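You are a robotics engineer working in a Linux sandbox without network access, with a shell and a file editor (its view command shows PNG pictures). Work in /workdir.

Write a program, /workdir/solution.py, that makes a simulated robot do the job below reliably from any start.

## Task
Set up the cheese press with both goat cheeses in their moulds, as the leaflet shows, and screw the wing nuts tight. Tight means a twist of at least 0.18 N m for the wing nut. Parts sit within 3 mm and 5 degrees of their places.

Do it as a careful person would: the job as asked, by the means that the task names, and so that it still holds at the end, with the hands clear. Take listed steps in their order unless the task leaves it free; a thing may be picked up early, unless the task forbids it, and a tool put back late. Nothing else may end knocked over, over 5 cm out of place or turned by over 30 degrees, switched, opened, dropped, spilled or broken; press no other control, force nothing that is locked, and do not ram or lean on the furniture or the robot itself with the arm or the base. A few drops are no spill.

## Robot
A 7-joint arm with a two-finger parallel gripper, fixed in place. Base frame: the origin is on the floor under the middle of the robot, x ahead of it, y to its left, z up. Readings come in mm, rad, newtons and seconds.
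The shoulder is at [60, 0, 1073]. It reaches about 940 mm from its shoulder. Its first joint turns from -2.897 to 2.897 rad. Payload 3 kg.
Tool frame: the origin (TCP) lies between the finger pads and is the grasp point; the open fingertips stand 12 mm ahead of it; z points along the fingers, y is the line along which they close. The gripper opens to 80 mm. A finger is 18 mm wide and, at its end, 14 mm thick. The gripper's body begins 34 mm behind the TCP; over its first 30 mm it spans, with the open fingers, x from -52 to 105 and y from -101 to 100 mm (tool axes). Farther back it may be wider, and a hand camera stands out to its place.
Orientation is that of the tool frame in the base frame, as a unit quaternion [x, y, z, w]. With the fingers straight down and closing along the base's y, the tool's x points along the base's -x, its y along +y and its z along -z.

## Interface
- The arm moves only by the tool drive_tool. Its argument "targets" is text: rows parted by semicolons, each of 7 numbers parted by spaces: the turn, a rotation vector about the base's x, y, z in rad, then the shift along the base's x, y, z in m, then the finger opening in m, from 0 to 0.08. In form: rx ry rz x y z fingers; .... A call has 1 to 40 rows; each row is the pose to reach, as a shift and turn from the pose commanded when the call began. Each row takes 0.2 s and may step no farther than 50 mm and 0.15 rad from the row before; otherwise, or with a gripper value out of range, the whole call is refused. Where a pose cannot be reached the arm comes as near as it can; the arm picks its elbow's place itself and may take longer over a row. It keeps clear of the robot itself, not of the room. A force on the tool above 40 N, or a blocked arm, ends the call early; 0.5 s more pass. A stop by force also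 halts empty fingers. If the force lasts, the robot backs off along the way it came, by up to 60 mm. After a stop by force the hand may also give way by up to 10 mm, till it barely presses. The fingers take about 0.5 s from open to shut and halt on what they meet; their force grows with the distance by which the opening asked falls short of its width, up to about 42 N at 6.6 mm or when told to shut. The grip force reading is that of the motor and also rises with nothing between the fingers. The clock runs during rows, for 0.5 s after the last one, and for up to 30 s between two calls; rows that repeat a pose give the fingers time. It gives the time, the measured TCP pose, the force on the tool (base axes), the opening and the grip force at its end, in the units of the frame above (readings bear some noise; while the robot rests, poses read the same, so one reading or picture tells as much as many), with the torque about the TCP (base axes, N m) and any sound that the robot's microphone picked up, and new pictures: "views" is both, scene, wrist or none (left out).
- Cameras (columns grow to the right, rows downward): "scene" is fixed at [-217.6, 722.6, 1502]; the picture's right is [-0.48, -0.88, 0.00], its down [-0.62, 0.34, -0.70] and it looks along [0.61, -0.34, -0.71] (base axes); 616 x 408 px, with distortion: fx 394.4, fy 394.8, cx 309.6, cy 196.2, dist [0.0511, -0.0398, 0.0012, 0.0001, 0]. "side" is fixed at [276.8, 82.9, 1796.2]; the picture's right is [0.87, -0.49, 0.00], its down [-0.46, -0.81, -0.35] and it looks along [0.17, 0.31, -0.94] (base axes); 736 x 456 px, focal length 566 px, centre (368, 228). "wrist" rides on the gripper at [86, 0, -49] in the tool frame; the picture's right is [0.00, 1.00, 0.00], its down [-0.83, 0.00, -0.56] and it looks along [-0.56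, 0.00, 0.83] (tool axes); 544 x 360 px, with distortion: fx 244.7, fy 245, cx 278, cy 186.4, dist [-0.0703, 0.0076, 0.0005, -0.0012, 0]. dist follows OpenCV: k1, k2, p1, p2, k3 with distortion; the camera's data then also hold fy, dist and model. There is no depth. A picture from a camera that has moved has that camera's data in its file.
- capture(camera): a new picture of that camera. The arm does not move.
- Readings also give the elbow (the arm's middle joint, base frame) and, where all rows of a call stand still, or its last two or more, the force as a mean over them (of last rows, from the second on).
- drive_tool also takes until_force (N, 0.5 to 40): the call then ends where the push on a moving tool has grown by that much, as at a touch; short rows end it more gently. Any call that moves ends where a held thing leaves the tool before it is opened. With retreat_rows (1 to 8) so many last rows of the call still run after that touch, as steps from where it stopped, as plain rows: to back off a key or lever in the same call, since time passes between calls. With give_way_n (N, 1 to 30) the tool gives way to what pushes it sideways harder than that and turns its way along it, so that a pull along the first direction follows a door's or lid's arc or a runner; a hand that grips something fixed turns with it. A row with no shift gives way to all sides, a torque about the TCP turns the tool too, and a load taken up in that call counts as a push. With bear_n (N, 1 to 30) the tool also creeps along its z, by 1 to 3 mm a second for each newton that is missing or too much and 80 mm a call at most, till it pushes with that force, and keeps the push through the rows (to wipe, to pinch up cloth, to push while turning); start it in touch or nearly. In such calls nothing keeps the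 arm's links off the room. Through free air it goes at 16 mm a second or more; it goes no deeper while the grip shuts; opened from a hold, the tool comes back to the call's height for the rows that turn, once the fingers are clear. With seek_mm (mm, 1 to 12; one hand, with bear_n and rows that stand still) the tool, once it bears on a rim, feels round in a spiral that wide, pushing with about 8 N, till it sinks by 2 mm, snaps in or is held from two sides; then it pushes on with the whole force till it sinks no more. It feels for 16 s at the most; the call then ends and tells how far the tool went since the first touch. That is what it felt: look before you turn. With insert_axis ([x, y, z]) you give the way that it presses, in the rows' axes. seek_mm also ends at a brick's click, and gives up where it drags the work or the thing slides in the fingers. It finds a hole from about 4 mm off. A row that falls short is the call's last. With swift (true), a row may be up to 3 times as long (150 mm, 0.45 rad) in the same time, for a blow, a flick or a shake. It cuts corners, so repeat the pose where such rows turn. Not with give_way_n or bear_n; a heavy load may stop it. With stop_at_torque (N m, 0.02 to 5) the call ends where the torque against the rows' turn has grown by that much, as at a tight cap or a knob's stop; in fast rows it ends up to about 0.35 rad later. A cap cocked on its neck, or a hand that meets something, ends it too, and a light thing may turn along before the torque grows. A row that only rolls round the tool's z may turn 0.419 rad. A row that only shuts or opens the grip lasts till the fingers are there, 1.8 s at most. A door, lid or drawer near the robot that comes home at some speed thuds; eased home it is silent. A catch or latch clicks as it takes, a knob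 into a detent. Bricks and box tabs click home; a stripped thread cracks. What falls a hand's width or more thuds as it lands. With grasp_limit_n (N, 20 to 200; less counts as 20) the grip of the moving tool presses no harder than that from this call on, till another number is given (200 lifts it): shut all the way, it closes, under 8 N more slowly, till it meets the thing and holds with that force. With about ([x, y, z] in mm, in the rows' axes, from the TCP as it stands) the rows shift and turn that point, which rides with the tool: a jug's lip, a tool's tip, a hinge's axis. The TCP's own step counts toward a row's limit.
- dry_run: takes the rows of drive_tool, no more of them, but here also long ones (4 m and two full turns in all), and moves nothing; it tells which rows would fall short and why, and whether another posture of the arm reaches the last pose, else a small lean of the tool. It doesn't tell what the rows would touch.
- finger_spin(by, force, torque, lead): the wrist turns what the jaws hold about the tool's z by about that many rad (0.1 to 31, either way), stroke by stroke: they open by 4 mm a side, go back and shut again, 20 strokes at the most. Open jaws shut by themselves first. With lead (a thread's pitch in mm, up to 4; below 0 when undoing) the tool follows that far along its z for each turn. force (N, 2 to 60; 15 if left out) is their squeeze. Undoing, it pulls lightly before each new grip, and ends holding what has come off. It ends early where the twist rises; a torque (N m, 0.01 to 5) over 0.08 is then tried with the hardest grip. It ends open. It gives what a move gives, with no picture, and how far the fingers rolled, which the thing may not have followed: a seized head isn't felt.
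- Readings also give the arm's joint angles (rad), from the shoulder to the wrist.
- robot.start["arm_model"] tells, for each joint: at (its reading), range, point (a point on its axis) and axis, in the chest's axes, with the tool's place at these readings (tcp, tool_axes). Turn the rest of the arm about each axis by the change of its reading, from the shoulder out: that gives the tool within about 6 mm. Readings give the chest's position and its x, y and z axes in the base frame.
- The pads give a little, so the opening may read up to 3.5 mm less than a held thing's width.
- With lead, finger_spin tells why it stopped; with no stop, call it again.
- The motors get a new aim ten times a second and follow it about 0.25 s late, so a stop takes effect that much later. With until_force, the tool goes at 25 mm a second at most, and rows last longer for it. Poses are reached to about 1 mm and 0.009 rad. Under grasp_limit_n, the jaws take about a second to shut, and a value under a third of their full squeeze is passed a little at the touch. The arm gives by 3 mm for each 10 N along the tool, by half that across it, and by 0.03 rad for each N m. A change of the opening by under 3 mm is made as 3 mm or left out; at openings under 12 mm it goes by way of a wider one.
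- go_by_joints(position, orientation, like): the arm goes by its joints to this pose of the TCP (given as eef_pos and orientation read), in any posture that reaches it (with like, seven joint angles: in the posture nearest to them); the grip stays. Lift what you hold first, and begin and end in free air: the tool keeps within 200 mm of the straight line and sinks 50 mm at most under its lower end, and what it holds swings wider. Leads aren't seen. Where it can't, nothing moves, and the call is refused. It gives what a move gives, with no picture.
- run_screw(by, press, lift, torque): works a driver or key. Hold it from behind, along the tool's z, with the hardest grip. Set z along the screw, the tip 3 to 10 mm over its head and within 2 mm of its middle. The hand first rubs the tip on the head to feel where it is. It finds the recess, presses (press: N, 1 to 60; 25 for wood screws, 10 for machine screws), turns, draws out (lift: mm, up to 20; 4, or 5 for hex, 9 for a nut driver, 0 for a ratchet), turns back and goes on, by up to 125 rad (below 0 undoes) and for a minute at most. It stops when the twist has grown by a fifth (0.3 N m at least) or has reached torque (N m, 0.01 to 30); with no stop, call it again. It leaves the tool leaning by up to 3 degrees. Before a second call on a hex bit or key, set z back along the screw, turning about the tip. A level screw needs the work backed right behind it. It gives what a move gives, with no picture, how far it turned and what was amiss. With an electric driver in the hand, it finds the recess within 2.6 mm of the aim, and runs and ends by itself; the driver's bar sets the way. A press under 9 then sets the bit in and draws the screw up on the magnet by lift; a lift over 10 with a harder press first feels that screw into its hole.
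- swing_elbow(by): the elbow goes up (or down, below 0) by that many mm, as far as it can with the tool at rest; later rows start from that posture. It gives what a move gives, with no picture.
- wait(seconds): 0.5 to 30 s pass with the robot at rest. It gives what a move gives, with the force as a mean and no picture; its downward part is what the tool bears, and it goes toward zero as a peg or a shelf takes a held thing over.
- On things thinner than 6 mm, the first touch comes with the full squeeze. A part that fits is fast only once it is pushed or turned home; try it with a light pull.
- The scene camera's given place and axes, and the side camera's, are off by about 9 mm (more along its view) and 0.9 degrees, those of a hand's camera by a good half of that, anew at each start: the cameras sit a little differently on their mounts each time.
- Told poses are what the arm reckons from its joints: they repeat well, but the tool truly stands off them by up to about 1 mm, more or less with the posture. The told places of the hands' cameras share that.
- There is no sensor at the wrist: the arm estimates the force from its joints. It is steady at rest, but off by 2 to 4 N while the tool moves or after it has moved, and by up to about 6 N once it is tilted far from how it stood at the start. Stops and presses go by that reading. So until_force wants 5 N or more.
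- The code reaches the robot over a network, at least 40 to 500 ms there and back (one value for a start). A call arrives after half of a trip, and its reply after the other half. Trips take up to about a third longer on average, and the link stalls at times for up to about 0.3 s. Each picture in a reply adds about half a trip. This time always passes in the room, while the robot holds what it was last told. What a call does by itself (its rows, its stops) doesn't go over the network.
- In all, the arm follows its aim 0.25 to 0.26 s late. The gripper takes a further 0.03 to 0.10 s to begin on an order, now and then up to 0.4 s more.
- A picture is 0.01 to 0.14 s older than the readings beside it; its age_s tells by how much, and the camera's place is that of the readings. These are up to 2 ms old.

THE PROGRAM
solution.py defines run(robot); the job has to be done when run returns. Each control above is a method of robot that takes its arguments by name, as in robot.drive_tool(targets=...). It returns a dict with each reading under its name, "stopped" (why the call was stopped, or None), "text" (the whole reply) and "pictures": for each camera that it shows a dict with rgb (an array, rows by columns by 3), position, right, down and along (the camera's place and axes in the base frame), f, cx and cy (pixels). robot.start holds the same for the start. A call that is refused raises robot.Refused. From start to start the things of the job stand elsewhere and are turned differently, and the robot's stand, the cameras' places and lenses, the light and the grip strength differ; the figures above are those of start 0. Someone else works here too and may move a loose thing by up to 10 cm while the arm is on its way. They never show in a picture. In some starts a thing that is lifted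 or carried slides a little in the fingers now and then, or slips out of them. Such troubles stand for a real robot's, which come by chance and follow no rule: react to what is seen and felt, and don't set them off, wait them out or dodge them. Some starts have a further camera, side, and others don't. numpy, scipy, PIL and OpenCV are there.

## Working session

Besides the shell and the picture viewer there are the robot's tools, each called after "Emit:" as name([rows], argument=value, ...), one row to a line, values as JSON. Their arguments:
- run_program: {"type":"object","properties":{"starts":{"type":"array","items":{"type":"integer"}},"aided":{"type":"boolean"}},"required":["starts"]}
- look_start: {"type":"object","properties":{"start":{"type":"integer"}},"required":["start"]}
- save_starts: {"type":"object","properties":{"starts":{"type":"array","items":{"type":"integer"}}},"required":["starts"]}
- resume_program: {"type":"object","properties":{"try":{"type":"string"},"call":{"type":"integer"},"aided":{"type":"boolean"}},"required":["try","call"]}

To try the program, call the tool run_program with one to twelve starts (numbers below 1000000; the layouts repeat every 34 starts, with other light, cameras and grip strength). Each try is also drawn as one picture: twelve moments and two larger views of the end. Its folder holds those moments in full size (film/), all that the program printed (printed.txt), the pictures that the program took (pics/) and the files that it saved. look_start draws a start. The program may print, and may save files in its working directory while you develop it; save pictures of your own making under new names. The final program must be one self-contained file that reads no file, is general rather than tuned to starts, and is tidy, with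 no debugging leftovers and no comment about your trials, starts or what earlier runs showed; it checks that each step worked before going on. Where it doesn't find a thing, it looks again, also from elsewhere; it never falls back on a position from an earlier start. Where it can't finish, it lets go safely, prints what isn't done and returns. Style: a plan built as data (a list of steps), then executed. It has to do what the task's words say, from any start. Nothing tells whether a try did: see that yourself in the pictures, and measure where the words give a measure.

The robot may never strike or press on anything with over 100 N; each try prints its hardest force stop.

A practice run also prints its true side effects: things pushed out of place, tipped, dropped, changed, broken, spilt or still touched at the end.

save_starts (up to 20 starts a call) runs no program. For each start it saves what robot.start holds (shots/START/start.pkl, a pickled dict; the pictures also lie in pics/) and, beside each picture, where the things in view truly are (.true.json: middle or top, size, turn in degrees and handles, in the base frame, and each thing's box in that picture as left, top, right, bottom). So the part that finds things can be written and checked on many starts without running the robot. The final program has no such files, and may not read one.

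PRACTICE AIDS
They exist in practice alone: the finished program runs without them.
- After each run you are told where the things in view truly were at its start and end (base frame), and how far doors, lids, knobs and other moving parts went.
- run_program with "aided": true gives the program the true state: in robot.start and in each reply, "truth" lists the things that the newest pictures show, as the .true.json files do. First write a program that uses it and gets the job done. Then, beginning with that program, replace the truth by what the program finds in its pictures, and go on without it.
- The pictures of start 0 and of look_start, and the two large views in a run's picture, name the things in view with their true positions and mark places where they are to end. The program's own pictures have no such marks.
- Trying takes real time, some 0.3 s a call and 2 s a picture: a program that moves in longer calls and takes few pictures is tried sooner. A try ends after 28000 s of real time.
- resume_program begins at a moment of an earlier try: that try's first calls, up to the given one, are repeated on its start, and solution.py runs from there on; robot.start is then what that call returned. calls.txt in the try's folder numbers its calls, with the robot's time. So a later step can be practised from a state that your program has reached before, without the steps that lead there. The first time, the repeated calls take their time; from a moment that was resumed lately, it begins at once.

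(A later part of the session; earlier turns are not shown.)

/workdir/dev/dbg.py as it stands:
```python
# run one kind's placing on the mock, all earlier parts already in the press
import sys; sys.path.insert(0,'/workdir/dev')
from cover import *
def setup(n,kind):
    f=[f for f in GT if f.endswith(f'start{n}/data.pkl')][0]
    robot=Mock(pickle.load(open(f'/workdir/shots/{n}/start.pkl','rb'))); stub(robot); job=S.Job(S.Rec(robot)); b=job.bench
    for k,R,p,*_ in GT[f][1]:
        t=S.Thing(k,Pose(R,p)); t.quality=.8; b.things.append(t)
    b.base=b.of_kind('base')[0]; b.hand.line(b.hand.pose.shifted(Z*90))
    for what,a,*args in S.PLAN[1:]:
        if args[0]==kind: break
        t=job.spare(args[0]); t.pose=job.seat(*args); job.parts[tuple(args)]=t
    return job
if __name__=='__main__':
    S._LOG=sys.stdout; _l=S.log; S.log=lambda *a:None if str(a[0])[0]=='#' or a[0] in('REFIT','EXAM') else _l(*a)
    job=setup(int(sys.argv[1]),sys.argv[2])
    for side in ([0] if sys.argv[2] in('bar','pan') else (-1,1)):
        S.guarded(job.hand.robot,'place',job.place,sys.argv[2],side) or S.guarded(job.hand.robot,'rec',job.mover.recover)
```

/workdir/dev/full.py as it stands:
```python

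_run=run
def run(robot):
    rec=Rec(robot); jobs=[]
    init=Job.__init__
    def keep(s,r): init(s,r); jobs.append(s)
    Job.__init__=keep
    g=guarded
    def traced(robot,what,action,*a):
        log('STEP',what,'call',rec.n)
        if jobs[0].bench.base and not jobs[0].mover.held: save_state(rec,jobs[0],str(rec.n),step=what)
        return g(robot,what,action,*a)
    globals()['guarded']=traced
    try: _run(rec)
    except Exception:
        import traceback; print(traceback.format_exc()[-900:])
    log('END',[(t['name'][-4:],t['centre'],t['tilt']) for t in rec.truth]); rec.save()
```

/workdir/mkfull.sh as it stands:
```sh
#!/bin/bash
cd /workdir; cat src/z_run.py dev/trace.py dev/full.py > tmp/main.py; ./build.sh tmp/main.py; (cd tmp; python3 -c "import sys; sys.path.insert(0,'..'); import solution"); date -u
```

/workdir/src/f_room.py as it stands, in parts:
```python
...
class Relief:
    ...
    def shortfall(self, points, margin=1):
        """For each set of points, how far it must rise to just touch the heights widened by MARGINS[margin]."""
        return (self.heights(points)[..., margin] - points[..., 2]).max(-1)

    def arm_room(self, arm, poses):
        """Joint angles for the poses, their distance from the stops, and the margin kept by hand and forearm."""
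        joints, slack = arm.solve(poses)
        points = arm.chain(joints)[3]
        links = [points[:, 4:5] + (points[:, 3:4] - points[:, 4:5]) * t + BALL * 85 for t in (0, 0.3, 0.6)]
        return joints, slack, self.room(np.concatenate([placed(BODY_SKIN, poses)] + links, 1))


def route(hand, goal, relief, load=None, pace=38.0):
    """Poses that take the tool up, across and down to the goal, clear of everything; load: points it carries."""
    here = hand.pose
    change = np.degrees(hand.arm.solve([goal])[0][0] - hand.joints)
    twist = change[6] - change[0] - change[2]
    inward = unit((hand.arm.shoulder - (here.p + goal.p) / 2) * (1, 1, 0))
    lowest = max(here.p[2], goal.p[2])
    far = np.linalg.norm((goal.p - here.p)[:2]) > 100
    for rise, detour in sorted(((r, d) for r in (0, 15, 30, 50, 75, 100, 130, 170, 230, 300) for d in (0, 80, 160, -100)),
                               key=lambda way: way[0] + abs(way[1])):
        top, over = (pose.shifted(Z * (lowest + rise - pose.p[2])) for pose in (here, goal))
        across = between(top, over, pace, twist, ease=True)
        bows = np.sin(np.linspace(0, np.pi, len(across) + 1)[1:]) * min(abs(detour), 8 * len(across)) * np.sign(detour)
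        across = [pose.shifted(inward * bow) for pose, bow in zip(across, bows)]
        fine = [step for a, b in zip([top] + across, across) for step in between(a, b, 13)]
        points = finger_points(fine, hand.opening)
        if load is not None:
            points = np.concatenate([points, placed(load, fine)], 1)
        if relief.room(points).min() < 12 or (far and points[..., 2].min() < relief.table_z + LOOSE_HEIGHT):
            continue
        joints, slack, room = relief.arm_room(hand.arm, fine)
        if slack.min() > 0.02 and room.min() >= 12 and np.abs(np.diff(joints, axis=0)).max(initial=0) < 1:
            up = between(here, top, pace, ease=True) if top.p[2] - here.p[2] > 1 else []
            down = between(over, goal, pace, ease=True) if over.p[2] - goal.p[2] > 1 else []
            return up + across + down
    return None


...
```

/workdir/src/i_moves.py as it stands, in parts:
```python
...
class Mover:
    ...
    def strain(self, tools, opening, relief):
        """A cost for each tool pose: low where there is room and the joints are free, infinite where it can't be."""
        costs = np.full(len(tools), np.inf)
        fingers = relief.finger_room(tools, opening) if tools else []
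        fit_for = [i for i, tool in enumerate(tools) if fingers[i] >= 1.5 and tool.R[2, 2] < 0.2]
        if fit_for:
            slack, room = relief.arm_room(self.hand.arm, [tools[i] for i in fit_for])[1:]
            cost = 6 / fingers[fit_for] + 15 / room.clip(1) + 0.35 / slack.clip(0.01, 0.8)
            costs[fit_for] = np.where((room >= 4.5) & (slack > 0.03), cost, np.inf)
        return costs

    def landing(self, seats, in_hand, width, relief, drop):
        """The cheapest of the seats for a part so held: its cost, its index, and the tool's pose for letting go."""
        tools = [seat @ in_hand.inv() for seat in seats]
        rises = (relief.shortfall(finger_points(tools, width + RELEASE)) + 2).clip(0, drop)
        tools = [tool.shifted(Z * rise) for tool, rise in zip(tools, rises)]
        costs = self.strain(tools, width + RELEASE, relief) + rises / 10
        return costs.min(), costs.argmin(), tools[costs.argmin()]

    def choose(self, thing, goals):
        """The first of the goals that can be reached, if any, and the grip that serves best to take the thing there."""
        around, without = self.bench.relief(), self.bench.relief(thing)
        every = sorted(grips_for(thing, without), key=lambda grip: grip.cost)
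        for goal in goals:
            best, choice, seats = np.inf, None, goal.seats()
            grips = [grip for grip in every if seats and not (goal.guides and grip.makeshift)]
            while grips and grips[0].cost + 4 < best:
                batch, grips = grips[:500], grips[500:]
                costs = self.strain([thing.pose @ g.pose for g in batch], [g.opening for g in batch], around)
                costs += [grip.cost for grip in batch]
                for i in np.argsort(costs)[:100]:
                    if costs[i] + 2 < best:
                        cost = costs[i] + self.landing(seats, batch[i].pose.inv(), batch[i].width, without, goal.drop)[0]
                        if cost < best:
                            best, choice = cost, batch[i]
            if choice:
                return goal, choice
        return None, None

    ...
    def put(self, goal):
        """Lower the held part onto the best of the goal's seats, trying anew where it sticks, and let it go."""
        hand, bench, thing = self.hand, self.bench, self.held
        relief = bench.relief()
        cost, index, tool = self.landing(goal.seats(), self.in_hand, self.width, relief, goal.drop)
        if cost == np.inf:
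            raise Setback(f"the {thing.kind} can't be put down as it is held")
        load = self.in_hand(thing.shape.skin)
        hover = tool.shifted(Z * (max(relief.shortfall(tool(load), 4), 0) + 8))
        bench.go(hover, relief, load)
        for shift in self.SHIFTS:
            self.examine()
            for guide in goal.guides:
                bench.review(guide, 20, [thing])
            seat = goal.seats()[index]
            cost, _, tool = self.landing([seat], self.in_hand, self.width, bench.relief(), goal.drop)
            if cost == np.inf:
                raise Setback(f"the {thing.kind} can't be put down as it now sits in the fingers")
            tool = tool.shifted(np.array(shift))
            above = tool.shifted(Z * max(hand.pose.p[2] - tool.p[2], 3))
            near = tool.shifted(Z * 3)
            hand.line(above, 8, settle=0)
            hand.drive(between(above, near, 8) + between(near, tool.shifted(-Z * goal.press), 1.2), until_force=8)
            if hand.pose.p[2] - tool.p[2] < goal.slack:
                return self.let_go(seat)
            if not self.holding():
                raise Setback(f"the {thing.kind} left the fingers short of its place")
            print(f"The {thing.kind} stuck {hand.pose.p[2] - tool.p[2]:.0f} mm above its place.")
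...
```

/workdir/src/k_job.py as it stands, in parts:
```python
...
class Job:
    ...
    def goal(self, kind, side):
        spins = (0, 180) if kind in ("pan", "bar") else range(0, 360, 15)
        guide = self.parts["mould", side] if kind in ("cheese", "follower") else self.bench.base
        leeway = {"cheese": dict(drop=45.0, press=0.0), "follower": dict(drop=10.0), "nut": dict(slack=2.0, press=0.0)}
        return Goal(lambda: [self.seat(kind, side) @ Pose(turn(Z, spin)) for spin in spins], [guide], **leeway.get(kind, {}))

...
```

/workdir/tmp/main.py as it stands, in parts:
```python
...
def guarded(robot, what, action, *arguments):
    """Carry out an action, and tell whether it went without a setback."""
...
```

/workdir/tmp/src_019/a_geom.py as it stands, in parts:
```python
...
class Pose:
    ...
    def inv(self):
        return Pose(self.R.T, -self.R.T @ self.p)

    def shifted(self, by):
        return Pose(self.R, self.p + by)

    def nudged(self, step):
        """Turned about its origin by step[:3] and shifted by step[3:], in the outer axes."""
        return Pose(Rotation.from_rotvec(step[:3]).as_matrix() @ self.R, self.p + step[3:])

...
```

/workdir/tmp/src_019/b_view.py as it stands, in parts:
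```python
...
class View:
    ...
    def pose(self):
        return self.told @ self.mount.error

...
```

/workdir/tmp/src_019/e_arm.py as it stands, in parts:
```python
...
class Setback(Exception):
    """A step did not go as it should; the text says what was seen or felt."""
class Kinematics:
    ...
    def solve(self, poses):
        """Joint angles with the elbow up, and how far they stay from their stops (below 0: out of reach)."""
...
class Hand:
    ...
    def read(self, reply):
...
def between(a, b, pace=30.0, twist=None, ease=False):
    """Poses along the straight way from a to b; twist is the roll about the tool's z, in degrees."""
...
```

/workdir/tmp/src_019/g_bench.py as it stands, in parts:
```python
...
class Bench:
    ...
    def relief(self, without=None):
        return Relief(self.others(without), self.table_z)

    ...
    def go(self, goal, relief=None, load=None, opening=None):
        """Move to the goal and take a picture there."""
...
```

```bash
cd /workdir && cat > tmp/p4.py <<'E'
import sys; sys.path.insert(0,'/workdir/dev')
from dbg import *
np.set_printoptions(precision=2,suppress=True,linewidth=200)
job=setup(6,'nut'); r0=S.route
def route(hand,goal,relief,load=None,pace=38):
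    w=r0(hand,goal,relief,load,pace)
    if w is None and load is not None:
        print('here',hand.pose.p,hand.pose.R[:,2],hand.joints); print('goal',goal.p,goal.R[:,2],hand.arm.solve([goal]))
        change = np.degrees(hand.arm.solve([goal])[0][0] - hand.joints); twist = change[6] - change[0] - change[2]
        for rise in (0,50,130):
            top=hand.pose.shifted(Z*(goal.p[2]+rise-hand.pose.p[2])); P=S.between(top,goal.shifted(Z*rise),38,twist)
            j,sl,room=relief.arm_room(hand.arm,P); print(np.c_[j,sl,room][::2])
        print(hand.arm.range.T)
    return w
S.route=route
S.guarded(job.hand.robot,'place',job.place,'nut',-1)
E
python3 tmp/p4.py
```

```text
here [759.73 113.06 784.99] [-0.37  0.44 -0.82] [0.03 1.19 0.   0.91 0.47 1.47 0.75]
goal [505.79 398.72 881.34] [ 0.96 -0.23  0.16] (array([[ 1.07,  0.7 ,  0.  ,  2.09, -1.87,  1.64, -3.5 ]]), array([0.15]))
[[ 0.04  0.95  0.    1.09  0.47  1.48  0.65  0.59 18.  ]
 [ 0.06  0.85  0.    1.28  0.49  1.32  0.38  0.78 18.  ]
 [ 0.09  0.77  0.    1.43  0.51  1.18  0.12  0.93 18.  ]
 [ 0.11  0.7   0.    1.55  0.54  1.05 -0.14  1.03 18.  ]
 [ 0.14  0.64  0.    1.67  0.57  0.92 -0.4   1.09 18.  ]
 [ 0.17  0.59  0.    1.76  0.61  0.8  -0.67  1.14 18.  ]
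 [ 0.21  0.55  0.    1.85  0.65  0.67 -0.94  1.18 18.  ]
 [ 0.25  0.51  0.    1.92  0.71  0.56 -1.21  1.11 18.  ]
 [ 0.29  0.49  0.    1.99  0.78  0.44 -1.49  1.01 18.  ]
 [ 0.33  0.47  0.    2.04  0.88  0.33 -1.79  0.9  18.  ]
 [ 0.39  0.46  0.    2.07  1.    0.22 -2.13  0.79 18.  ]
 [ 0.44  0.47  0.    2.08  1.19  0.12 -2.51  0.69 18.  ]
 [ 0.5   0.48  0.    2.05  1.48  0.03 -3.    0.61 18.  ]
 [ 0.31  0.48  0.    2.27 -0.35 -0.28 -1.58  0.3  18.  ]
 [ 0.42  0.49  0.    2.31  0.05 -0.37 -2.12  0.2  18.  ]
 [ 0.5   0.51  0.    2.32  0.27 -0.47 -2.51  0.11 18.  ]
 [ 0.4   0.44  0.    2.02 -2.55  0.17 -0.03  0.31 18.  ]
 [ 0.44  0.42  0.    2.08 -2.5   0.29 -0.3   0.37 18.  ]
 [ 0.48  0.4   0.    2.13 -2.45  0.41 -0.56  0.41 18.  ]
 [ 0.53  0.39  0.    2.18 -2.4   0.52 -0.81  0.46 -1.  ]
 [ 0.58  0.38  0.    2.21 -2.35  0.64 -1.06  0.51 -1.  ]
 [ 0.64  0.39  0.    2.24 -2.31  0.75 -1.31  0.56 -1.  ]
 [ 0.69  0.4   0.    2.26 -2.26  0.86 -1.55  0.6  -1.  ]
 [ 0.74  0.42  0.    2.26 -2.21  0.97 -1.79  0.65  4.5 ]
 [ 0.8   0.45  0.    2.26 -2.16  1.08 -2.03  0.7   9.  ]
 [ 0.85  0.48  0.    2.25 -2.11  1.18 -2.28  0.75  9.  ]
 [ 0.9   0.51  0.    2.23 -2.06  1.28 -2.52  0.8   9.  ]
 [ 0.95  0.56  0.    2.21 -2.01  1.37 -2.76  0.83  9.  ]
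 [ 1.    0.6   0.    2.17 -1.96  1.46 -3.01  0.64  6.  ]
 [ 1.04  0.65  0.    2.13 -1.92  1.55 -3.25  0.4   6.  ]
 [ 1.07  0.7   0.    2.09 -1.87  1.64 -3.5   0.15  9.  ]]
[[ 0.04  0.89  0.    1.07  0.47  1.55  0.69  0.57 18.  ]
 [ 0.06  0.78  0.    1.26  0.48  1.4   0.42  0.76 18.  ]
 [ 0.08  0.7   0.    1.41  0.49  1.26  0.16  0.91 18.  ]
 [ 0.11  0.62  0.    1.54  0.51  1.12 -0.1   1.04 18.  ]
 [ 0.13  0.56  0.    1.66  0.54  1.   -0.35  1.16 18.  ]
 [ 0.17  0.51  0.    1.76  0.57  0.87 -0.61  1.22 18.  ]
 [ 0.2   0.46  0.    1.85  0.6   0.75 -0.87  1.19 18.  ]
 [ 0.24  0.42  0.    1.93  0.63  0.63 -1.12  1.11 18.  ]
 [ 0.27  0.39  0.    2.    0.68  0.51 -1.39  1.04 18.  ]
 [ 0.32  0.37  0.    2.06  0.73  0.39 -1.65  0.96 18.  ]
 [ 0.37  0.36  0.    2.11  0.8   0.27 -1.94  0.85 18.  ]
 [ 0.42  0.35  0.    2.15  0.91  0.16 -2.24  0.73 18.  ]
 [ 0.48  0.35  0.    2.16  1.08  0.05 -2.61  0.62 18.  ]
 [ 0.22  0.38  0.    2.2  -0.99 -0.17 -1.01 -0.29 18.  ]
 [ 0.42  0.36  0.    2.34  0.08 -0.27 -2.15  0.31 18.  ]
 [ 0.52  0.38  0.    2.35  0.38 -0.37 -2.61  0.21 18.  ]
 [ 0.37  0.34  0.    2.04 -2.36  0.11 -0.25  0.51 18.  ]
 [ 0.42  0.31  0.    2.1  -2.35  0.22 -0.47  0.51 18.  ]
 [ 0.47  0.29  0.    2.15 -2.33  0.34 -0.7   0.53 18.  ]
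 [ 0.52  0.28  0.    2.2  -2.31  0.45 -0.93  0.55 18.  ]
 [ 0.57  0.27  0.    2.23 -2.28  0.57 -1.17  0.59 18.  ]
 [ 0.62  0.27  0.    2.26 -2.24  0.69 -1.41  0.62 12.  ]
 [ 0.68  0.28  0.    2.28 -2.2   0.8  -1.64  0.66  6.  ]
 [ 0.73  0.3   0.    2.3  -2.16  0.91 -1.88  0.7   9.  ]
 [ 0.79  0.32  0.    2.3  -2.12  1.02 -2.12  0.74 12.  ]
 [ 0.84  0.35  0.    2.29 -2.08  1.13 -2.36  0.74 18.  ]
 [ 0.9   0.39  0.    2.28 -2.04  1.24 -2.6   0.76 18.  ]
 [ 0.94  0.43  0.    2.26 -2.    1.34 -2.84  0.78 12.  ]
 [ 0.99  0.47  0.    2.23 -1.96  1.43 -3.08  0.57 12.  ]
 [ 1.03  0.52  0.    2.19 -1.92  1.53 -3.32  0.33  6.  ]
 [ 1.07  0.57  0.    2.15 -1.88  1.62 -3.56  0.09  9.  ]]
[[ 0.03  0.84  0.    0.96  0.47  1.7   0.75  0.46 18.  ]
 [ 0.05  0.71  0.    1.18  0.47  1.53  0.48  0.68 18.  ]
 [ 0.07  0.62  0.    1.34  0.47  1.39  0.22  0.84 18.  ]
 [ 0.1   0.53  0.    1.48  0.48  1.26 -0.03  0.98 18.  ]
 [ 0.13  0.46  0.    1.61  0.5   1.13 -0.28  1.11 18.  ]
 [ 0.15  0.4   0.    1.71  0.51  1.01 -0.52  1.21 18.  ]
 [ 0.19  0.35  0.    1.81  0.52  0.88 -0.77  1.23 18.  ]
 [ 0.22  0.3   0.    1.9   0.53  0.76 -1.01  1.14 18.  ]
 [ 0.26  0.26  0.    1.98  0.55  0.64 -1.25  1.06 18.  ]
 [ 0.29  0.23  0.    2.05  0.56  0.52 -1.48  0.99 18.  ]
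 [ 0.33  0.21  0.    2.12  0.56  0.4  -1.71  0.92 18.  ]
 [ 0.37  0.19  0.    2.17  0.56  0.27 -1.92  0.85 18.  ]
 [ 0.41  0.18  0.    2.23  0.54  0.15 -2.12  0.73 18.  ]
 [ 0.44  0.17  0.    2.28  0.45  0.03 -2.26  0.61 18.  ]
 [ 0.35  0.17  0.    2.33 -0.35 -0.08 -1.78  0.5  18.  ]
 [ 0.27  0.19  0.    2.18 -1.43 -0.04 -1.    0.54 18.  ]
 [ 0.32  0.18  0.    2.14 -1.81  0.04 -0.83  0.62 18.  ]
 [ 0.37  0.16  0.    2.15 -1.98  0.14 -0.88  0.71 18.  ]
 [ 0.43  0.14  0.    2.18 -2.05  0.24 -1.01  0.81 18.  ]
 [ 0.49  0.12  0.    2.21 -2.09  0.36 -1.19  0.77 18.  ]
 [ 0.54  0.11  0.    2.25 -2.1   0.47 -1.39  0.76 18.  ]
 [ 0.6   0.1   0.    2.28 -2.1   0.59 -1.61  0.76 18.  ]
 [ 0.66  0.11  0.    2.3  -2.09  0.7  -1.83  0.74 18.  ]
 [ 0.72  0.12  0.    2.31 -2.07  0.82 -2.05  0.72 18.  ]
 [ 0.77  0.14  0.    2.32 -2.05  0.94 -2.28  0.71 18.  ]
 [ 0.83  0.16  0.    2.32 -2.02  1.05 -2.51  0.71 18.  ]
 [ 0.88  0.19  0.    2.32 -2.    1.16 -2.74  0.72 18.  ]
 [ 0.93  0.23  0.    2.3  -1.97  1.27 -2.97  0.67 18.  ]
 [ 0.98  0.28  0.    2.28 -1.94  1.37 -3.21  0.44 18.  ]
 [ 1.02  0.32  0.    2.25 -1.92  1.48 -3.45  0.2  18.  ]
 [ 1.06  0.38  0.    2.22 -1.89  1.57 -3.68 -0.04 18.  ]]
[[-2.86 -1.73 -2.86  0.1  -2.86 -0.58 -3.65]
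 [ 2.86  1.73  2.86  3.04  2.86  3.12  2.08]]
Trying to place: there is no clear way for the hand.
```

```bash
cd /workdir && python3 - <<'E'
def sub(f,a,b):
    s=open(f).read(); assert s.count(a)==1,(f,a,s.count(a)); open(f,'w').write(s.replace(a,b))
f='src/i_moves.py'
sub(f,'''    def landing(self, seats, in_hand, width, relief, drop):
        """The cheapest of the seats for a part so held: its cost, its index, and the tool's pose for letting go."""''','''    def landings(self, seats, in_hand, width, relief, drop):
        """The seats open to a part so held, cheapest first, each as its cost, index and tool pose for letting go."""''')
sub(f,'''        return costs.min(), costs.argmin(), tools[costs.argmin()]
''','''        return [(costs[i], i, tools[i]) for i in np.argsort(costs) if costs[i] < np.inf]
''')
sub(f,'''                        cost = costs[i] + self.landing(seats, batch[i].pose.inv(), batch[i].width, without, goal.drop)[0]
                        if cost < best:
                            best, choice = cost, batch[i]
''','''                        landings = self.landings(seats, batch[i].pose.inv(), batch[i].width, without, goal.drop)
                        if landings and costs[i] + landings[0][0] < best:
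                            best, choice = costs[i] + landings[0][0], batch[i]
''')
sub(f,'''        relief = bench.relief()
        cost, index, tool = self.landing(goal.seats(), self.in_hand, self.width, relief, goal.drop)
        if cost == np.inf:
            raise Setback(f"the {thing.kind} can't be put down as it is held")
        load = self.in_hand(thing.shape.skin)
        hover = tool.shifted(Z * (max(relief.shortfall(tool(load), 4), 0) + 8))
        bench.go(hover, relief, load)
''','''        relief, load = bench.relief(), self.in_hand(thing.shape.skin)
        for _, index, tool in self.landings(goal.seats(), self.in_hand, self.width, relief, goal.drop)[:8]:
            hover = tool.shifted(Z * (max(relief.shortfall(tool(load), 4), 0) + 8))
            if route(hand, hover, relief, load):
                break
        else:
            raise Setback(f"the {thing.kind} can't be put down as it is held")
        bench.go(hover, relief, load)
''')
sub(f,'''            cost, _, tool = self.landing([seat], self.in_hand, self.width, bench.relief(), goal.drop)
            if cost == np.inf:
                raise Setback(f"the {thing.kind} can't be put down as it now sits in the fingers")
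            tool = tool.shifted(np.array(shift))
''','''            landings = self.landings([seat], self.in_hand, self.width, bench.relief(), goal.drop)
            if not landings:
                raise Setback(f"the {thing.kind} can't be put down as it now sits in the fingers")
            tool = landings[0][2].shifted(np.array(shift))
''')
f='src/f_room.py'
sub(f,'''    for rise, detour in sorted(((r, d) for r in (0, 15, 30, 50, 75, 100, 130, 170, 230, 300) for d in (0, 80, 160, -100)),
                               key=lambda way: way[0] + abs(way[1])):
        top, over = (pose.shifted(Z * (lowest + rise - pose.p[2])) for pose in (here, goal))
        across = between(top, over, pace, twist, ease=True)
        bows = np.sin(np.linspace(0, np.pi, len(across) + 1)[1:]) * min(abs(detour), 8 * len(across)) * np.sign(detour)
        across = [pose.shifted(inward * bow) for pose, bow in zip(across, bows)]
        fine = [step for a, b in zip([top] + across, across) for step in between(a, b, 13)]
''','''    ways = product((0, 15, 30, 50, 75, 100, 130, 170, 230, 300), ((0, 0), (80, 0), (160, 0), (-100, 0), (0, 0.6), (0, -0.6)))
    for rise, (bow, bank) in sorted(ways, key=lambda way: way[0] + np.abs(way[1]) @ (1, 300)):
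        top, over = (pose.shifted(Z * (lowest + rise - pose.p[2])) for pose in (here, goal))
        across = between(top, over, pace, twist, ease=True)
        swell = np.sin(np.linspace(0, np.pi, len(across) + 1)[1:])
        across = divided([top] + [pose.nudged(np.r_[inward * bank, inward * bow] * s) for pose, s in zip(across, swell)], 48)
        fine = divided([top] + across, 13)
''')
sub(f,'''    """Poses that take the tool up, across and down to the goal, clear of everything; load: points it carries."""''','''    """Poses that take the tool up, across and down to the goal, clear of everything; load: points it carries.

    Where it has to, the way across bows sideways, or the tool banks to keep the wrist from going straight."""''')
open('src/e_arm.py','a').write('''

def divided(poses, pace):
    """The way from the first of the poses through the others, in steps no longer than pace."""
    return [step for a, b in zip(poses, poses[1:]) for step in between(a, b, pace)]
''')
E
./mkfull.sh; export OMP_NUM_THREADS=1; (python3 dev/dbg.py 6 nut > tmp/c1.txt 2>&1 & python3 dev/dbg.py 11 bar > tmp/c2.txt 2>&1; wait); cat tmp/c1.txt tmp/c2.txt | cut -c1-150
```

```text
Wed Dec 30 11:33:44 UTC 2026
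   1 INSPECT nut True q0.80 [722.6 258.1 750.6] d[0.0 0.0 0.0] r[0.0 0.0 0.0] tilt 134 roll -1 
   3 CHOOSE nut rest w45 o65 c3.5 makeshift lean 15
   4 LETGO gap -5.4 lean 15
   5 INSPECT nut True q0.80 [757.9 115.3 758.0] d[0.0 0.0 0.0] r[0.0 0.0 0.0] tilt 134 roll -1 
   7 CHOOSE nut final w46 o66 c3.7  lean 35
  17 SETBACK the nut can't be put down as it is held
Trying to place: the nut can't be put down as it is held.
  18 LETGO gap -6.0 lean 35
  18 INSPECT nut True q0.80 [801.4 299.2 758.0] d[0.0 0.0 0.0] r[0.0 0.0 0.0] tilt 89 roll -1 
  21 CHOOSE nut final w46 o66 c2.1  lean 5
  22 LETGO gap -0.0 lean 94
  22 SEATED nut 1 True q0.80 [0.0 -0.0 0.0] tilt 0.2
   1 INSPECT bar True q0.80 [780.9 423.7 750.6] d[0.0 0.0 0.0] r[0.0 0.0 0.0] tilt 19 roll 0 
   6 CHOOSE bar rest w33 o47 c12.9 makeshift lean 11
   6 LETGO gap 0.1 lean 18
   7 INSPECT bar True q0.80 [586.5 401.1 753.6] d[0.0 0.0 0.0] r[0.0 0.0 0.0] tilt 0 roll 0 
  10 CHOOSE bar final w30 o44 c3.7  lean 0
  10 LETGO gap -6.0 lean 0
  10 SEATED bar 0 True q0.80 [0.0 0.0 0.0] tilt 0.0
```

```bash
cd /workdir && python3 - <<'E'
def sub(f,a,b):
    s=open(f).read(); assert s.count(a)==1,(f,a,s.count(a)); open(f,'w').write(s.replace(a,b))
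f='src/i_moves.py'
sub(f,'''            slack, room = relief.arm_room(self.hand.arm, [tools[i] for i in fit_for])[1:]
''','''            joints, slack, room = relief.arm_room(self.hand.arm, [tools[i] for i in fit_for])
            roll_left = np.abs(joints[:, 6:] - self.hand.arm.range[6]).min(1)
''')
sub(f,'(room >= 4.5) & (slack > 0.03), cost','(room >= 4.5) & (slack > 0.03) & (roll_left > 0.3), cost')
E
./mkfull.sh; export OMP_NUM_THREADS=1; (python3 dev/dbg.py 6 nut > tmp/c1.txt 2>&1 & python3 dev/dbg.py 19 nut > tmp/c2.txt 2>&1; wait); cat tmp/c1.txt tmp/c2.txt | cut -c1-150
```

```text
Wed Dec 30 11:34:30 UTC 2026
   1 INSPECT nut True q0.80 [722.6 258.1 750.6] d[0.0 0.0 0.0] r[0.0 0.0 0.0] tilt 134 roll -1 
   4 CHOOSE nut rest w45 o65 c3.5 makeshift lean 15
   5 LETGO gap -5.4 lean 15
   6 INSPECT nut True q0.80 [757.9 115.3 758.0] d[0.0 0.0 0.0] r[0.0 0.0 0.0] tilt 134 roll -1 
  10 CHOOSE nut rest w45 o65 c3.7 makeshift lean 15
  10 LETGO gap -1.9 lean 32
  11 INSPECT nut True q0.80 [757.9 115.3 757.4] d[0.0 0.0 0.0] r[0.0 0.0 0.0] tilt 90 roll -18 
  13 CHOOSE nut final w45 o65 c4.5  lean 0
  14 LETGO gap -0.0 lean 90
  14 SEATED nut -1 True q0.80 [-0.0 -0.0 -0.0] tilt 0.2
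  15 INSPECT nut True q0.80 [801.4 299.2 758.0] d[0.0 0.0 0.0] r[0.0 0.0 0.0] tilt 89 roll -1 
  18 CHOOSE nut final w46 o66 c2.1  lean 5
  19 LETGO gap -0.0 lean 94
  19 SEATED nut 1 True q0.80 [0.0 -0.0 0.0] tilt 0.2
   1 INSPECT nut True q0.80 [824.7 126.1 748.4] d[0.0 0.0 0.0] r[0.0 0.0 0.0] tilt 89 roll 17 
   4 CHOOSE nut rest w13 o33 c2.2 makeshift lean 15
   4 LETGO gap -6.0 lean 14
   5 INSPECT nut True q0.80 [727.1 141.1 756.3] d[0.0 0.0 0.0] r[0.0 0.0 0.0] tilt 90 roll 18 
   8 CHOOSE nut final w45 o65 c4.8  lean 0
   9 LETGO gap -0.0 lean 90
   9 SEATED nut -1 True q0.80 [0.0 0.0 0.0] tilt 0.1
  10 INSPECT nut True q0.80 [909.5 238.1 746.9] d[0.0 0.0 0.0] r[0.0 0.0 0.0] tilt 89 roll -15 
  13 CHOOSE nut rest w15 o35 c5.9 makeshift lean 45
  14 LETGO gap -6.0 lean 42
  15 INSPECT nut True q0.80 [727.1 141.1 756.3] d[0.0 0.0 0.0] r[0.0 0.0 0.0] tilt 90 roll -18 
  18 CHOOSE nut final w45 o65 c4.6  lean 0
  18 LETGO gap -0.0 lean 90
  18 SEATED nut 1 True q0.80 [0.0 0.0 0.0] tilt 0.1
```

Emit:
run_program(starts=[33,8,11,6,19,20,9,29], aided=true)

```text
start 33: the program ran to its end; ended at 543 s after 139 calls; force stops 1, the hardest at 40 N; side effects: none; picture: runs/020_start33/film.png
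truly, at the start (base frame, mm): cheese press base middle [552.0, 373.0, 802.0], turned -53.0 degrees; whey pan middle [301.0, 522.0, 757.0], turned 108.0 degrees; cheese mould middle [320.0, 712.0, 775.0], turned -47.0 degrees; fresh goat cheese middle [669.0, 188.0, 765.0], turned -45.0 degrees; wooden follower middle [705.0, 248.0, 768.0], turned -47.0 degrees; cheese mould middle [390.0, 599.0, 775.0], turned -36.0 degrees; fresh goat cheese middle [733.0, 125.0, 765.0], turned -45.0 degrees; wooden follower middle [880.0, 181.0, 765.0], turned 7.0 degrees; pressure bar middle [424.0, 743.0, 758.0], turned 147.0 degrees; wing nut middle [749.0, 353.0, 749.0], turned 56.0 degrees; wing nut middle [773.0, 309.0, 757.0], turned 85.0 degrees; mould board middle [371.0, 613.0, 748.0], turned -46.0 degrees
truly, at the end (base frame, mm): cheese press base middle [552.0, 373.0, 802.0], turned -53.0 degrees; whey pan middle [552.0, 373.0, 764.0], turned 127.0 degrees; cheese mould middle [578.0, 340.0, 786.0], turned -99.0 degrees; fresh goat cheese middle [526.0, 406.0, 780.0], turned -47.0 degrees; wooden follower middle [527.0, 407.0, 817.0], turned -67.0 degrees; cheese mould middle [527.0, 406.0, 786.0], turned -54.0 degrees; fresh goat cheese middle [578.0, 338.0, 780.0], turned 55.0 degrees; wooden follower middle [578.0, 339.0, 817.0], turned 15.0 degrees; pressure bar middle [441.0, 822.0, 747.0], turned 161.0 degrees; wing nut middle [749.0, 353.0, 749.0], turned 56.0 degrees; wing nut middle [772.0, 306.0, 757.0], turned 85.0 degrees; mould board middle [370.0, 606.0, 748.0], turned -45.0 degrees; cheese press leaflet middle [753.0, 570.0, 873.0], turned -45.0 degrees
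Trying to lay the bar over the rods: the fingers closed to 0 mm on the bar, not to 32 mm.
Looking for the bar again.
Pushing the bar to where it can be taken.
Pushing the bar to where it can be taken.
Looking for the bar again.
Trying to lay the bar over the rods: the bar lies where the fingers can't take it.
Trying to lay the bar over the rods: the bar lies where the fingers can't take it.
Trying to lay the bar over the rods: the bar lies where the fingers can't take it.
Trying to lay the bar over the rods: the bar lies where the fingers can't take it.
Not done: lay the bar over the rods; set a wing nut on the left rod; set a wing nut on the right rod; run the left nut down to the bar; run the right nut down to the bar; tighten the right nut; tighten the left nut; check the finished press

start 8: the program ran to its end; ended at 885 s after 290 calls; force stops 1, the hardest at 40 N; side effects: none; picture: runs/020_start8/film.png
truly, at the start (base frame, mm): cheese press base middle [536.0, 363.0, 802.0], turned -44.0 degrees; whey pan middle [227.0, 559.0, 756.0], turned -25.0 degrees; cheese mould middle [288.0, 704.0, 774.0], turned 48.0 degrees; fresh goat cheese middle [669.0, 188.0, 765.0], turned -45.0 degrees; wooden follower middle [696.0, 280.0, 768.0], turned 28.0 degrees; cheese mould middle [431.0, 572.0, 775.0], turned -45.0 degrees; fresh goat cheese middle [733.0, 124.0, 765.0], turned -45.0 degrees; wooden follower middle [822.0, 188.0, 768.0], turned -160.0 degrees; pressure bar middle [490.0, 618.0, 763.0], turned -39.0 degrees; wing nut middle [797.0, 345.0, 750.0], turned 161.0 degrees; wing nut middle [850.0, 258.0, 757.0], turned -159.0 degrees; mould board middle [379.0, 598.0, 748.0], turned -45.0 degrees
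truly, at the end (base frame, mm): cheese press base middle [536.0, 362.0, 802.0], turned -44.0 degrees; whey pan middle [536.0, 362.0, 764.0], turned -44.0 degrees; cheese mould middle [566.0, 332.0, 786.0], turned 75.0 degrees; fresh goat cheese middle [506.0, 393.0, 780.0], turned 163.0 degrees; wooden follower middle [505.0, 392.0, 817.0], turned -28.0 degrees; cheese mould middle [506.0, 392.0, 786.0], turned -91.0 degrees; fresh goat cheese middle [566.0, 330.0, 780.0], turned 120.0 degrees; wooden follower middle [567.0, 332.0, 817.0], turned -153.0 degrees; pressure bar middle [537.0, 362.0, 844.0], turned -44.0 degrees; wing nut middle [462.0, 433.0, 863.0], turned 26.0 degrees; wing nut middle [609.0, 291.0, 863.0], turned -117.0 degrees; cheese press leaflet middle [756.0, 569.0, 873.0], turned -45.0 degrees; mould board middle [379.0, 598.0, 748.0], turned -45.0 degrees; curd board middle [754.0, 209.0, 744.0], turned -45.0 degrees
Trying to put a cheese into the right mould: the cheese is not where it was.
Looking for the cheese again.
The nut stuck 3 mm above its place.
Looking for the nut again.
The nut took a twist of 0.47 N m.
The nut took a twist of 0.44 N m.
The press is set up and both nuts are tight.

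start 11: the program ran to its end; ended at 655 s after 210 calls; force stops 0; side effects: none; picture: runs/020_start11/film.png
truly, at the start (base frame, mm): cheese press base middle [581.0, 71.0, 802.0], turned -86.0 degrees; whey pan middle [521.0, 341.0, 757.0], turned -161.0 degrees; cheese mould middle [659.0, 410.0, 775.0], turned -90.0 degrees; fresh goat cheese middle [556.0, -140.0, 765.0], turned -90.0 degrees; wooden follower middle [639.0, -140.0, 768.0], turned -90.0 degrees; cheese mould middle [659.0, 300.0, 775.0], turned -90.0 degrees; fresh goat cheese middle [556.0, -230.0, 765.0], turned -90.0 degrees; wooden follower middle [670.0, -288.0, 766.0], turned -146.0 degrees; pressure bar middle [780.0, 424.0, 751.0], turned 92.0 degrees; wing nut middle [742.0, -102.0, 757.0], turned 57.0 degrees; wing nut middle [742.0, -247.0, 757.0], turned -179.0 degrees; curd board middle [631.0, -185.0, 744.0], turned -90.0 degrees; mould board middle [641.0, 355.0, 748.0], turned -90.0 degrees; cheese press leaflet middle [896.0, 45.0, 873.0], turned -92.0 degrees
truly, at the end (base frame, mm): cheese press base middle [581.0, 71.0, 802.0], turned -85.0 degrees; whey pan middle [581.0, 72.0, 764.0], turned -86.0 degrees; cheese mould middle [583.0, 30.0, 786.0], turned -69.0 degrees; fresh goat cheese middle [577.0, 113.0, 780.0], turned -169.0 degrees; wooden follower middle [584.0, 30.0, 817.0], turned -37.0 degrees; cheese mould middle [578.0, 114.0, 786.0], turned -142.0 degrees; fresh goat cheese middle [582.0, 30.0, 780.0], turned 129.0 degrees; wooden follower middle [577.0, 114.0, 817.0], turned 71.0 degrees; pressure bar middle [581.0, 72.0, 844.0], turned -85.0 degrees; wing nut middle [735.0, -190.0, 760.0], turned 173.0 degrees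; wing nut middle [573.0, 173.0, 871.0], turned -76.0 degrees; mould board middle [640.0, 352.0, 748.0], turned -90.0 degrees
Trying to put a follower on the left cheese: the hand was stopped on its way (stopped in row 6: the held thing left the tool; the commanded pose is now the measured one).
Looking for the follower again.
Trying to lay the bar over the rods: the hand was stopped on its way (stopped in row 11: the held thing left the tool; the commanded pose is now the measured one).
Looking for the bar again.
Trying to set a wing nut on the left rod: row 1 steps farther than a row can; nothing moved.
While setting it down: the nut can't be put down as it is held.
Trying to set a wing nut on the left rod: the fingers met something on their way down to the nut.
Looking for the nut again.
Trying to set a wing nut on the left rod: the hand was stopped on its way (stopped in row 12: the held thing left the tool; the commanded pose is now the measured one).
Trying to set a wing nut on the left rod: the nut left the fingers short of its place.
Looking for the nut again.
Trying to set a wing nut on the left rod: what looked like the nut is not it.
Not done: set a wing nut on the left rod; set a wing nut on the right rod; run the left nut down to the bar; run the right nut down to the bar; tighten the right nut; tighten the left nut; check the finished press

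start 6: the program ran to its end; ended at 540 s after 167 calls; force stops 0; side effects: none; picture: runs/020_start6/film.png
truly, at the start (base frame, mm): cheese press base middle [585.0, 325.0, 802.0], turned -44.0 degrees; whey pan middle [286.0, 506.0, 756.0], turned 174.0 degrees; cheese mould middle [350.0, 667.0, 775.0], turned 58.0 degrees; fresh goat cheese middle [766.0, 194.0, 765.0], turned 38.0 degrees; wooden follower middle [930.0, 166.0, 766.0], turned 56.0 degrees; cheese mould middle [519.0, 502.0, 775.0], turned -31.0 degrees; fresh goat cheese middle [768.0, 89.0, 765.0], turned -45.0 degrees; wooden follower middle [868.0, 121.0, 768.0], turned -17.0 degrees; pressure bar middle [481.0, 630.0, 763.0], turned -45.0 degrees; wing nut middle [801.0, 299.0, 757.0], turned 124.0 degrees; wing nut middle [722.0, 258.0, 750.0], turned -146.0 degrees; mould board middle [414.0, 563.0, 748.0], turned -45.0 degrees
truly, at the end (base frame, mm): cheese press base middle [585.0, 325.0, 802.0], turned -44.0 degrees; whey pan middle [586.0, 325.0, 764.0], turned -45.0 degrees; cheese mould middle [617.0, 296.0, 786.0], turned 59.0 degrees; fresh goat cheese middle [618.0, 294.0, 780.0], turned 68.0 degrees; wooden follower middle [618.0, 296.0, 817.0], turned 106.0 degrees; cheese mould middle [556.0, 355.0, 786.0], turned -90.0 degrees; fresh goat cheese middle [555.0, 354.0, 780.0], turned -51.0 degrees; wooden follower middle [557.0, 355.0, 817.0], turned 110.0 degrees; pressure bar middle [585.0, 326.0, 844.0], turned -44.0 degrees; wing nut middle [601.0, 404.0, 758.0], turned 62.0 degrees; wing nut middle [513.0, 396.0, 871.0], turned 60.0 degrees; cheese press leaflet middle [750.0, 574.0, 873.0], turned -47.0 degrees; mould board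 middle [414.0, 563.0, 748.0], turned -45.0 degrees; curd board middle [789.0, 174.0, 744.0], turned -45.0 degrees
The nut stuck 3 mm above its place.
The nut stuck 3 mm above its place.
Trying to set a wing nut on the left rod: the nut can't be put down as it now sits in the fingers.
While setting it down: the nut can't be put down as it is held.
Trying to set a wing nut on the left rod: row 1 steps farther than a row can; nothing moved.
While setting it down: the nut can't be put down as it is held.
Trying to free the hand: row 1 steps farther than a row can; nothing moved.
Looking for the nut again.
Trying to set a wing nut on the left rod: what looked like the nut is not it.
Looking for the nut again.
Trying to set a wing nut on the left rod: the nut is nowhere to be seen.
Looking for the nut again.
Trying to set a wing nut on the left rod: the nut is nowhere to be seen.
Not done: set a wing nut on the left rod; set a wing nut on the right rod; run the left nut down to the bar; run the right nut down to the bar; tighten the right nut; tighten the left nut; check the finished press

start 19: the program ran to its end; ended at 814 s after 289 calls; force stops 0; side effects: none; picture: runs/020_start19/film.png
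truly, at the start (base frame, mm): cheese press base middle [561.0, 363.0, 802.0], turned -41.0 degrees; whey pan middle [326.0, 471.0, 757.0], turned -62.0 degrees; cheese mould middle [354.0, 622.0, 775.0], turned -99.0 degrees; fresh goat cheese middle [669.0, 188.0, 765.0], turned -45.0 degrees; wooden follower middle [776.0, 235.0, 768.0], turned -21.0 degrees; cheese mould middle [467.0, 534.0, 775.0], turned 98.0 degrees; fresh goat cheese middle [733.0, 124.0, 765.0], turned -45.0 degrees; wooden follower middle [872.0, 175.0, 765.0], turned -69.0 degrees; pressure bar middle [465.0, 661.0, 763.0], turned -41.0 degrees; wing nut middle [825.0, 127.0, 749.0], turned 114.0 degrees; wing nut middle [909.0, 239.0, 749.0], turned -27.0 degrees; curd board middle [754.0, 209.0, 744.0], turned -45.0 degrees
truly, at the end (base frame, mm): cheese press base middle [561.0, 363.0, 802.0], turned -41.0 degrees; whey pan middle [561.0, 364.0, 764.0], turned 139.0 degrees; cheese mould middle [593.0, 336.0, 786.0], turned 10.0 degrees; fresh goat cheese middle [527.0, 392.0, 780.0], turned -121.0 degrees; wooden follower middle [529.0, 392.0, 817.0], turned 5.0 degrees; cheese mould middle [529.0, 391.0, 786.0], turned 23.0 degrees; fresh goat cheese middle [594.0, 334.0, 780.0], turned 114.0 degrees; wooden follower middle [593.0, 336.0, 817.0], turned -68.0 degrees; pressure bar middle [562.0, 363.0, 844.0], turned -41.0 degrees; wing nut middle [484.0, 430.0, 864.0], turned 41.0 degrees; wing nut middle [638.0, 296.0, 862.0], turned 84.0 degrees; cheese press leaflet middle [778.0, 578.0, 873.0], turned -45.0 degrees; curd board middle [754.0, 209.0, 744.0], turned -45.0 degrees; mould board middle [374.0, 600.0, 748.0], turned -46.0 degrees
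The nut took a twist of 0.42 N m.
The nut took a twist of 0.44 N m.
The press is set up and both nuts are tight.

start 20: the program ran to its end; ended at 806 s after 278 calls; force stops 0; side effects: none; picture: runs/020_start20/film.png
truly, at the start (base frame, mm): cheese press base middle [600.0, -25.0, 802.0], turned -90.0 degrees; whey pan middle [501.0, 206.0, 756.0], turned 176.0 degrees; cheese mould middle [659.0, 310.0, 775.0], turned -90.0 degrees; fresh goat cheese middle [556.0, -240.0, 765.0], turned -90.0 degrees; wooden follower middle [748.0, -172.0, 764.0], turned -177.0 degrees; cheese mould middle [663.0, 219.0, 775.0], turned -26.0 degrees; fresh goat cheese middle [625.0, -368.0, 765.0], turned 139.0 degrees; wooden follower middle [675.0, -268.0, 768.0], turned 92.0 degrees; pressure bar middle [777.0, 331.0, 754.0], turned 112.0 degrees; wing nut middle [619.0, -188.0, 756.0], turned 120.0 degrees; wing nut middle [710.0, -352.0, 757.0], turned -60.0 degrees; mould board middle [641.0, 255.0, 748.0], turned -90.0 degrees; cheese press leaflet middle [895.0, -26.0, 873.0], turned -90.0 degrees; curd board middle [631.0, -285.0, 744.0], turned -90.0 degrees
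truly, at the end (base frame, mm): cheese press base middle [600.0, -25.0, 802.0], turned -90.0 degrees; whey pan middle [601.0, -26.0, 764.0], turned -90.0 degrees; cheese mould middle [601.0, -69.0, 786.0], turned -9.0 degrees; fresh goat cheese middle [600.0, 18.0, 780.0], turned -69.0 degrees; wooden follower middle [601.0, -69.0, 817.0], turned -121.0 degrees; cheese mould middle [600.0, 17.0, 786.0], turned -68.0 degrees; fresh goat cheese middle [602.0, -70.0, 780.0], turned -88.0 degrees; wooden follower middle [600.0, 16.0, 817.0], turned 129.0 degrees; pressure bar middle [601.0, -24.0, 844.0], turned -90.0 degrees; wing nut middle [601.0, -127.0, 862.0], turned -134.0 degrees; wing nut middle [600.0, 77.0, 863.0], turned 70.0 degrees; cheese press leaflet middle [895.0, -26.0, 873.0], turned -90.0 degrees; mould board middle [641.0, 255.0, 748.0], turned -90.0 degrees; curd board middle [630.0, -285.0, 744.0], turned -90.0 degrees
The follower stuck 5 mm above its place.
Trying to set a wing nut on the left rod: the nut can't be put down as it now sits in the fingers.
While setting it down: the hand was stopped on its way (stopped in row 10: the held thing left the tool; the commanded pose is now the measured one).
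Looking for the nut again.
The nut took a twist of 0.54 N m.
The nut took a twist of 0.48 N m.
The press is set up and both nuts are tight.

start 9: the program ran to its end; ended at 958 s after 318 calls; force stops 0; side effects: none; picture: runs/020_start9/film.png
truly, at the start (base frame, mm): cheese press base middle [594.0, -94.0, 802.0], turned -89.0 degrees; whey pan middle [527.0, 288.0, 757.0], turned 79.0 degrees; cheese mould middle [525.0, 104.0, 775.0], turned -133.0 degrees; fresh goat cheese middle [556.0, -290.0, 765.0], turned -90.0 degrees; wooden follower middle [639.0, -290.0, 768.0], turned -90.0 degrees; cheese mould middle [647.0, 334.0, 775.0], turned -156.0 degrees; fresh goat cheese middle [705.0, -303.0, 765.0], turned -78.0 degrees; wooden follower middle [628.0, -393.0, 768.0], turned 83.0 degrees; pressure bar middle [770.0, 262.0, 758.0], turned 105.0 degrees; wing nut middle [729.0, -442.0, 749.0], turned -1.0 degrees; wing nut middle [519.0, -439.0, 749.0], turned -150.0 degrees; mould board middle [641.0, 205.0, 748.0], turned -90.0 degrees
truly, at the end (base frame, mm): cheese press base middle [594.0, -94.0, 802.0], turned -90.0 degrees; whey pan middle [595.0, -94.0, 764.0], turned 90.0 degrees; cheese mould middle [595.0, -51.0, 786.0], turned 19.0 degrees; fresh goat cheese middle [593.0, -137.0, 780.0], turned 71.0 degrees; wooden follower middle [595.0, -51.0, 817.0], turned -66.0 degrees; cheese mould middle [594.0, -136.0, 786.0], turned -131.0 degrees; fresh goat cheese middle [596.0, -51.0, 780.0], turned -47.0 degrees; wooden follower middle [594.0, -136.0, 817.0], turned -106.0 degrees; pressure bar middle [594.0, -93.0, 844.0], turned 90.0 degrees; wing nut middle [595.0, -196.0, 863.0], turned -128.0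 degrees; wing nut middle [594.0, 8.0, 863.0], turned -154.0 degrees; cheese press leaflet middle [909.0, -90.0, 873.0], turned -93.0 degrees; curd board middle [633.0, -335.0, 744.0], turned -89.0 degrees; mould board middle [641.0, 205.0, 748.0], turned -90.0 degrees
Trying to put a cheese into the left mould: the cheese is not where it was.
Looking for the cheese again.
Trying to put a cheese into the right mould: the cheese is not where it was.
Looking for the cheese again.
Looking for the bar again.
The nut stuck 3 mm above its place.
The nut stuck 4 mm above its place.
The nut stuck 4 mm above its place.
The nut took a twist of 0.42 N m.
The nut took a twist of 0.45 N m.
Trying to check the finished press: the nut is not in its place.
Trying to check the finished press: the nut is not in its place.
Trying to check the finished press: the nut is not in its place.
The press is set up and both nuts are tight.

start 29: the program ran to its end; ended at 902 s after 290 calls; force stops 1, the hardest at 40 N; side effects: none; picture: runs/020_start29/film.png
truly, at the start (base frame, mm): cheese press base middle [533.0, -83.0, 802.0], turned -88.0 degrees; whey pan middle [460.0, 162.0, 756.0], turned -128.0 degrees; cheese mould middle [602.0, 224.0, 775.0], turned -163.0 degrees; fresh goat cheese middle [589.0, -444.0, 762.0], turned -90.0 degrees; wooden follower middle [603.0, -254.0, 768.0], turned -106.0 degrees; cheese mould middle [677.0, 62.0, 773.0], turned -155.0 degrees; fresh goat cheese middle [453.0, -441.0, 761.0], turned 101.0 degrees; wooden follower middle [586.0, -340.0, 768.0], turned -145.0 degrees; pressure bar middle [587.0, 355.0, 747.0], turned -179.0 degrees; wing nut middle [704.0, -334.0, 749.0], turned -53.0 degrees; wing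 nut middle [705.0, -431.0, 749.0], turned -5.0 degrees; mould board middle [591.0, 205.0, 748.0], turned -90.0 degrees
truly, at the end (base frame, mm): cheese press base middle [532.0, -83.0, 802.0], turned -88.0 degrees; whey pan middle [533.0, -83.0, 764.0], turned -88.0 degrees; cheese mould middle [531.0, -42.0, 786.0], turned 20.0 degrees; fresh goat cheese middle [534.0, -126.0, 780.0], turned -130.0 degrees; wooden follower middle [532.0, -40.0, 817.0], turned -89.0 degrees; cheese mould middle [534.0, -124.0, 786.0], turned -129.0 degrees; fresh goat cheese middle [530.0, -42.0, 780.0], turned 112.0 degrees; wooden follower middle [535.0, -126.0, 817.0], turned 78.0 degrees; pressure bar middle [533.0, -83.0, 844.0], turned 91.0 degrees; wing nut middle [529.0, 19.0, 864.0], turned 154.0 degrees; wing nut middle [535.0, -185.0, 862.0], turned 112.0 degrees; cheese press leaflet middle [857.0, -93.0, 873.0], turned -89.0 degrees; mould board middle [591.0, 205.0, 748.0], turned -90.0 degrees; curd board middle [581.0, -335.0, 744.0], turned -90.0 degrees
Looking for the mould again.
The nut took a twist of 0.42 N m.
The nut took a twist of 0.47 N m.
The press is set up and both nuts are tight.
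```

```bash
cd /workdir; for s in 33 8 29; do echo == $s; grep -B4 -A3 -E 'above 40|exceed|force on the tool (was|rose|is)' runs/020_start$s/log.txt | cut -c1-260; done; grep -h -o 'stopped in row [0-9]*: .*' runs/020_*/log.txt | sed 's/row [0-9]*//' | cut -c1-90 | sort | uniq -c; grep SHORT runs/020_*/log.txt
```

```text
== 33
== 8
== 29
     89 stopped in : the force on the tool changed by as much as was asked; the commanded pose now
      3 stopped in : the force on the tool passed its limit at 40 N (the readings are from after t
     13 stopped in : the held thing left the tool; the commanded pose is now the measured one
      4 stopped in : the held thing left the tool; the commanded pose is now the measured one)
     13 stopped in : the torque grew by the amount asked; the commanded pose is now the measured o
runs/020_start11/log.txt: 678 SHORT d[-57.8 94.5 -50.9] r[-122.9 11.2 41.7]
runs/020_start6/log.txt: 690 SHORT d[-88.2 26.8 -76.4] r[-93.1 -40.3 13.6]
```

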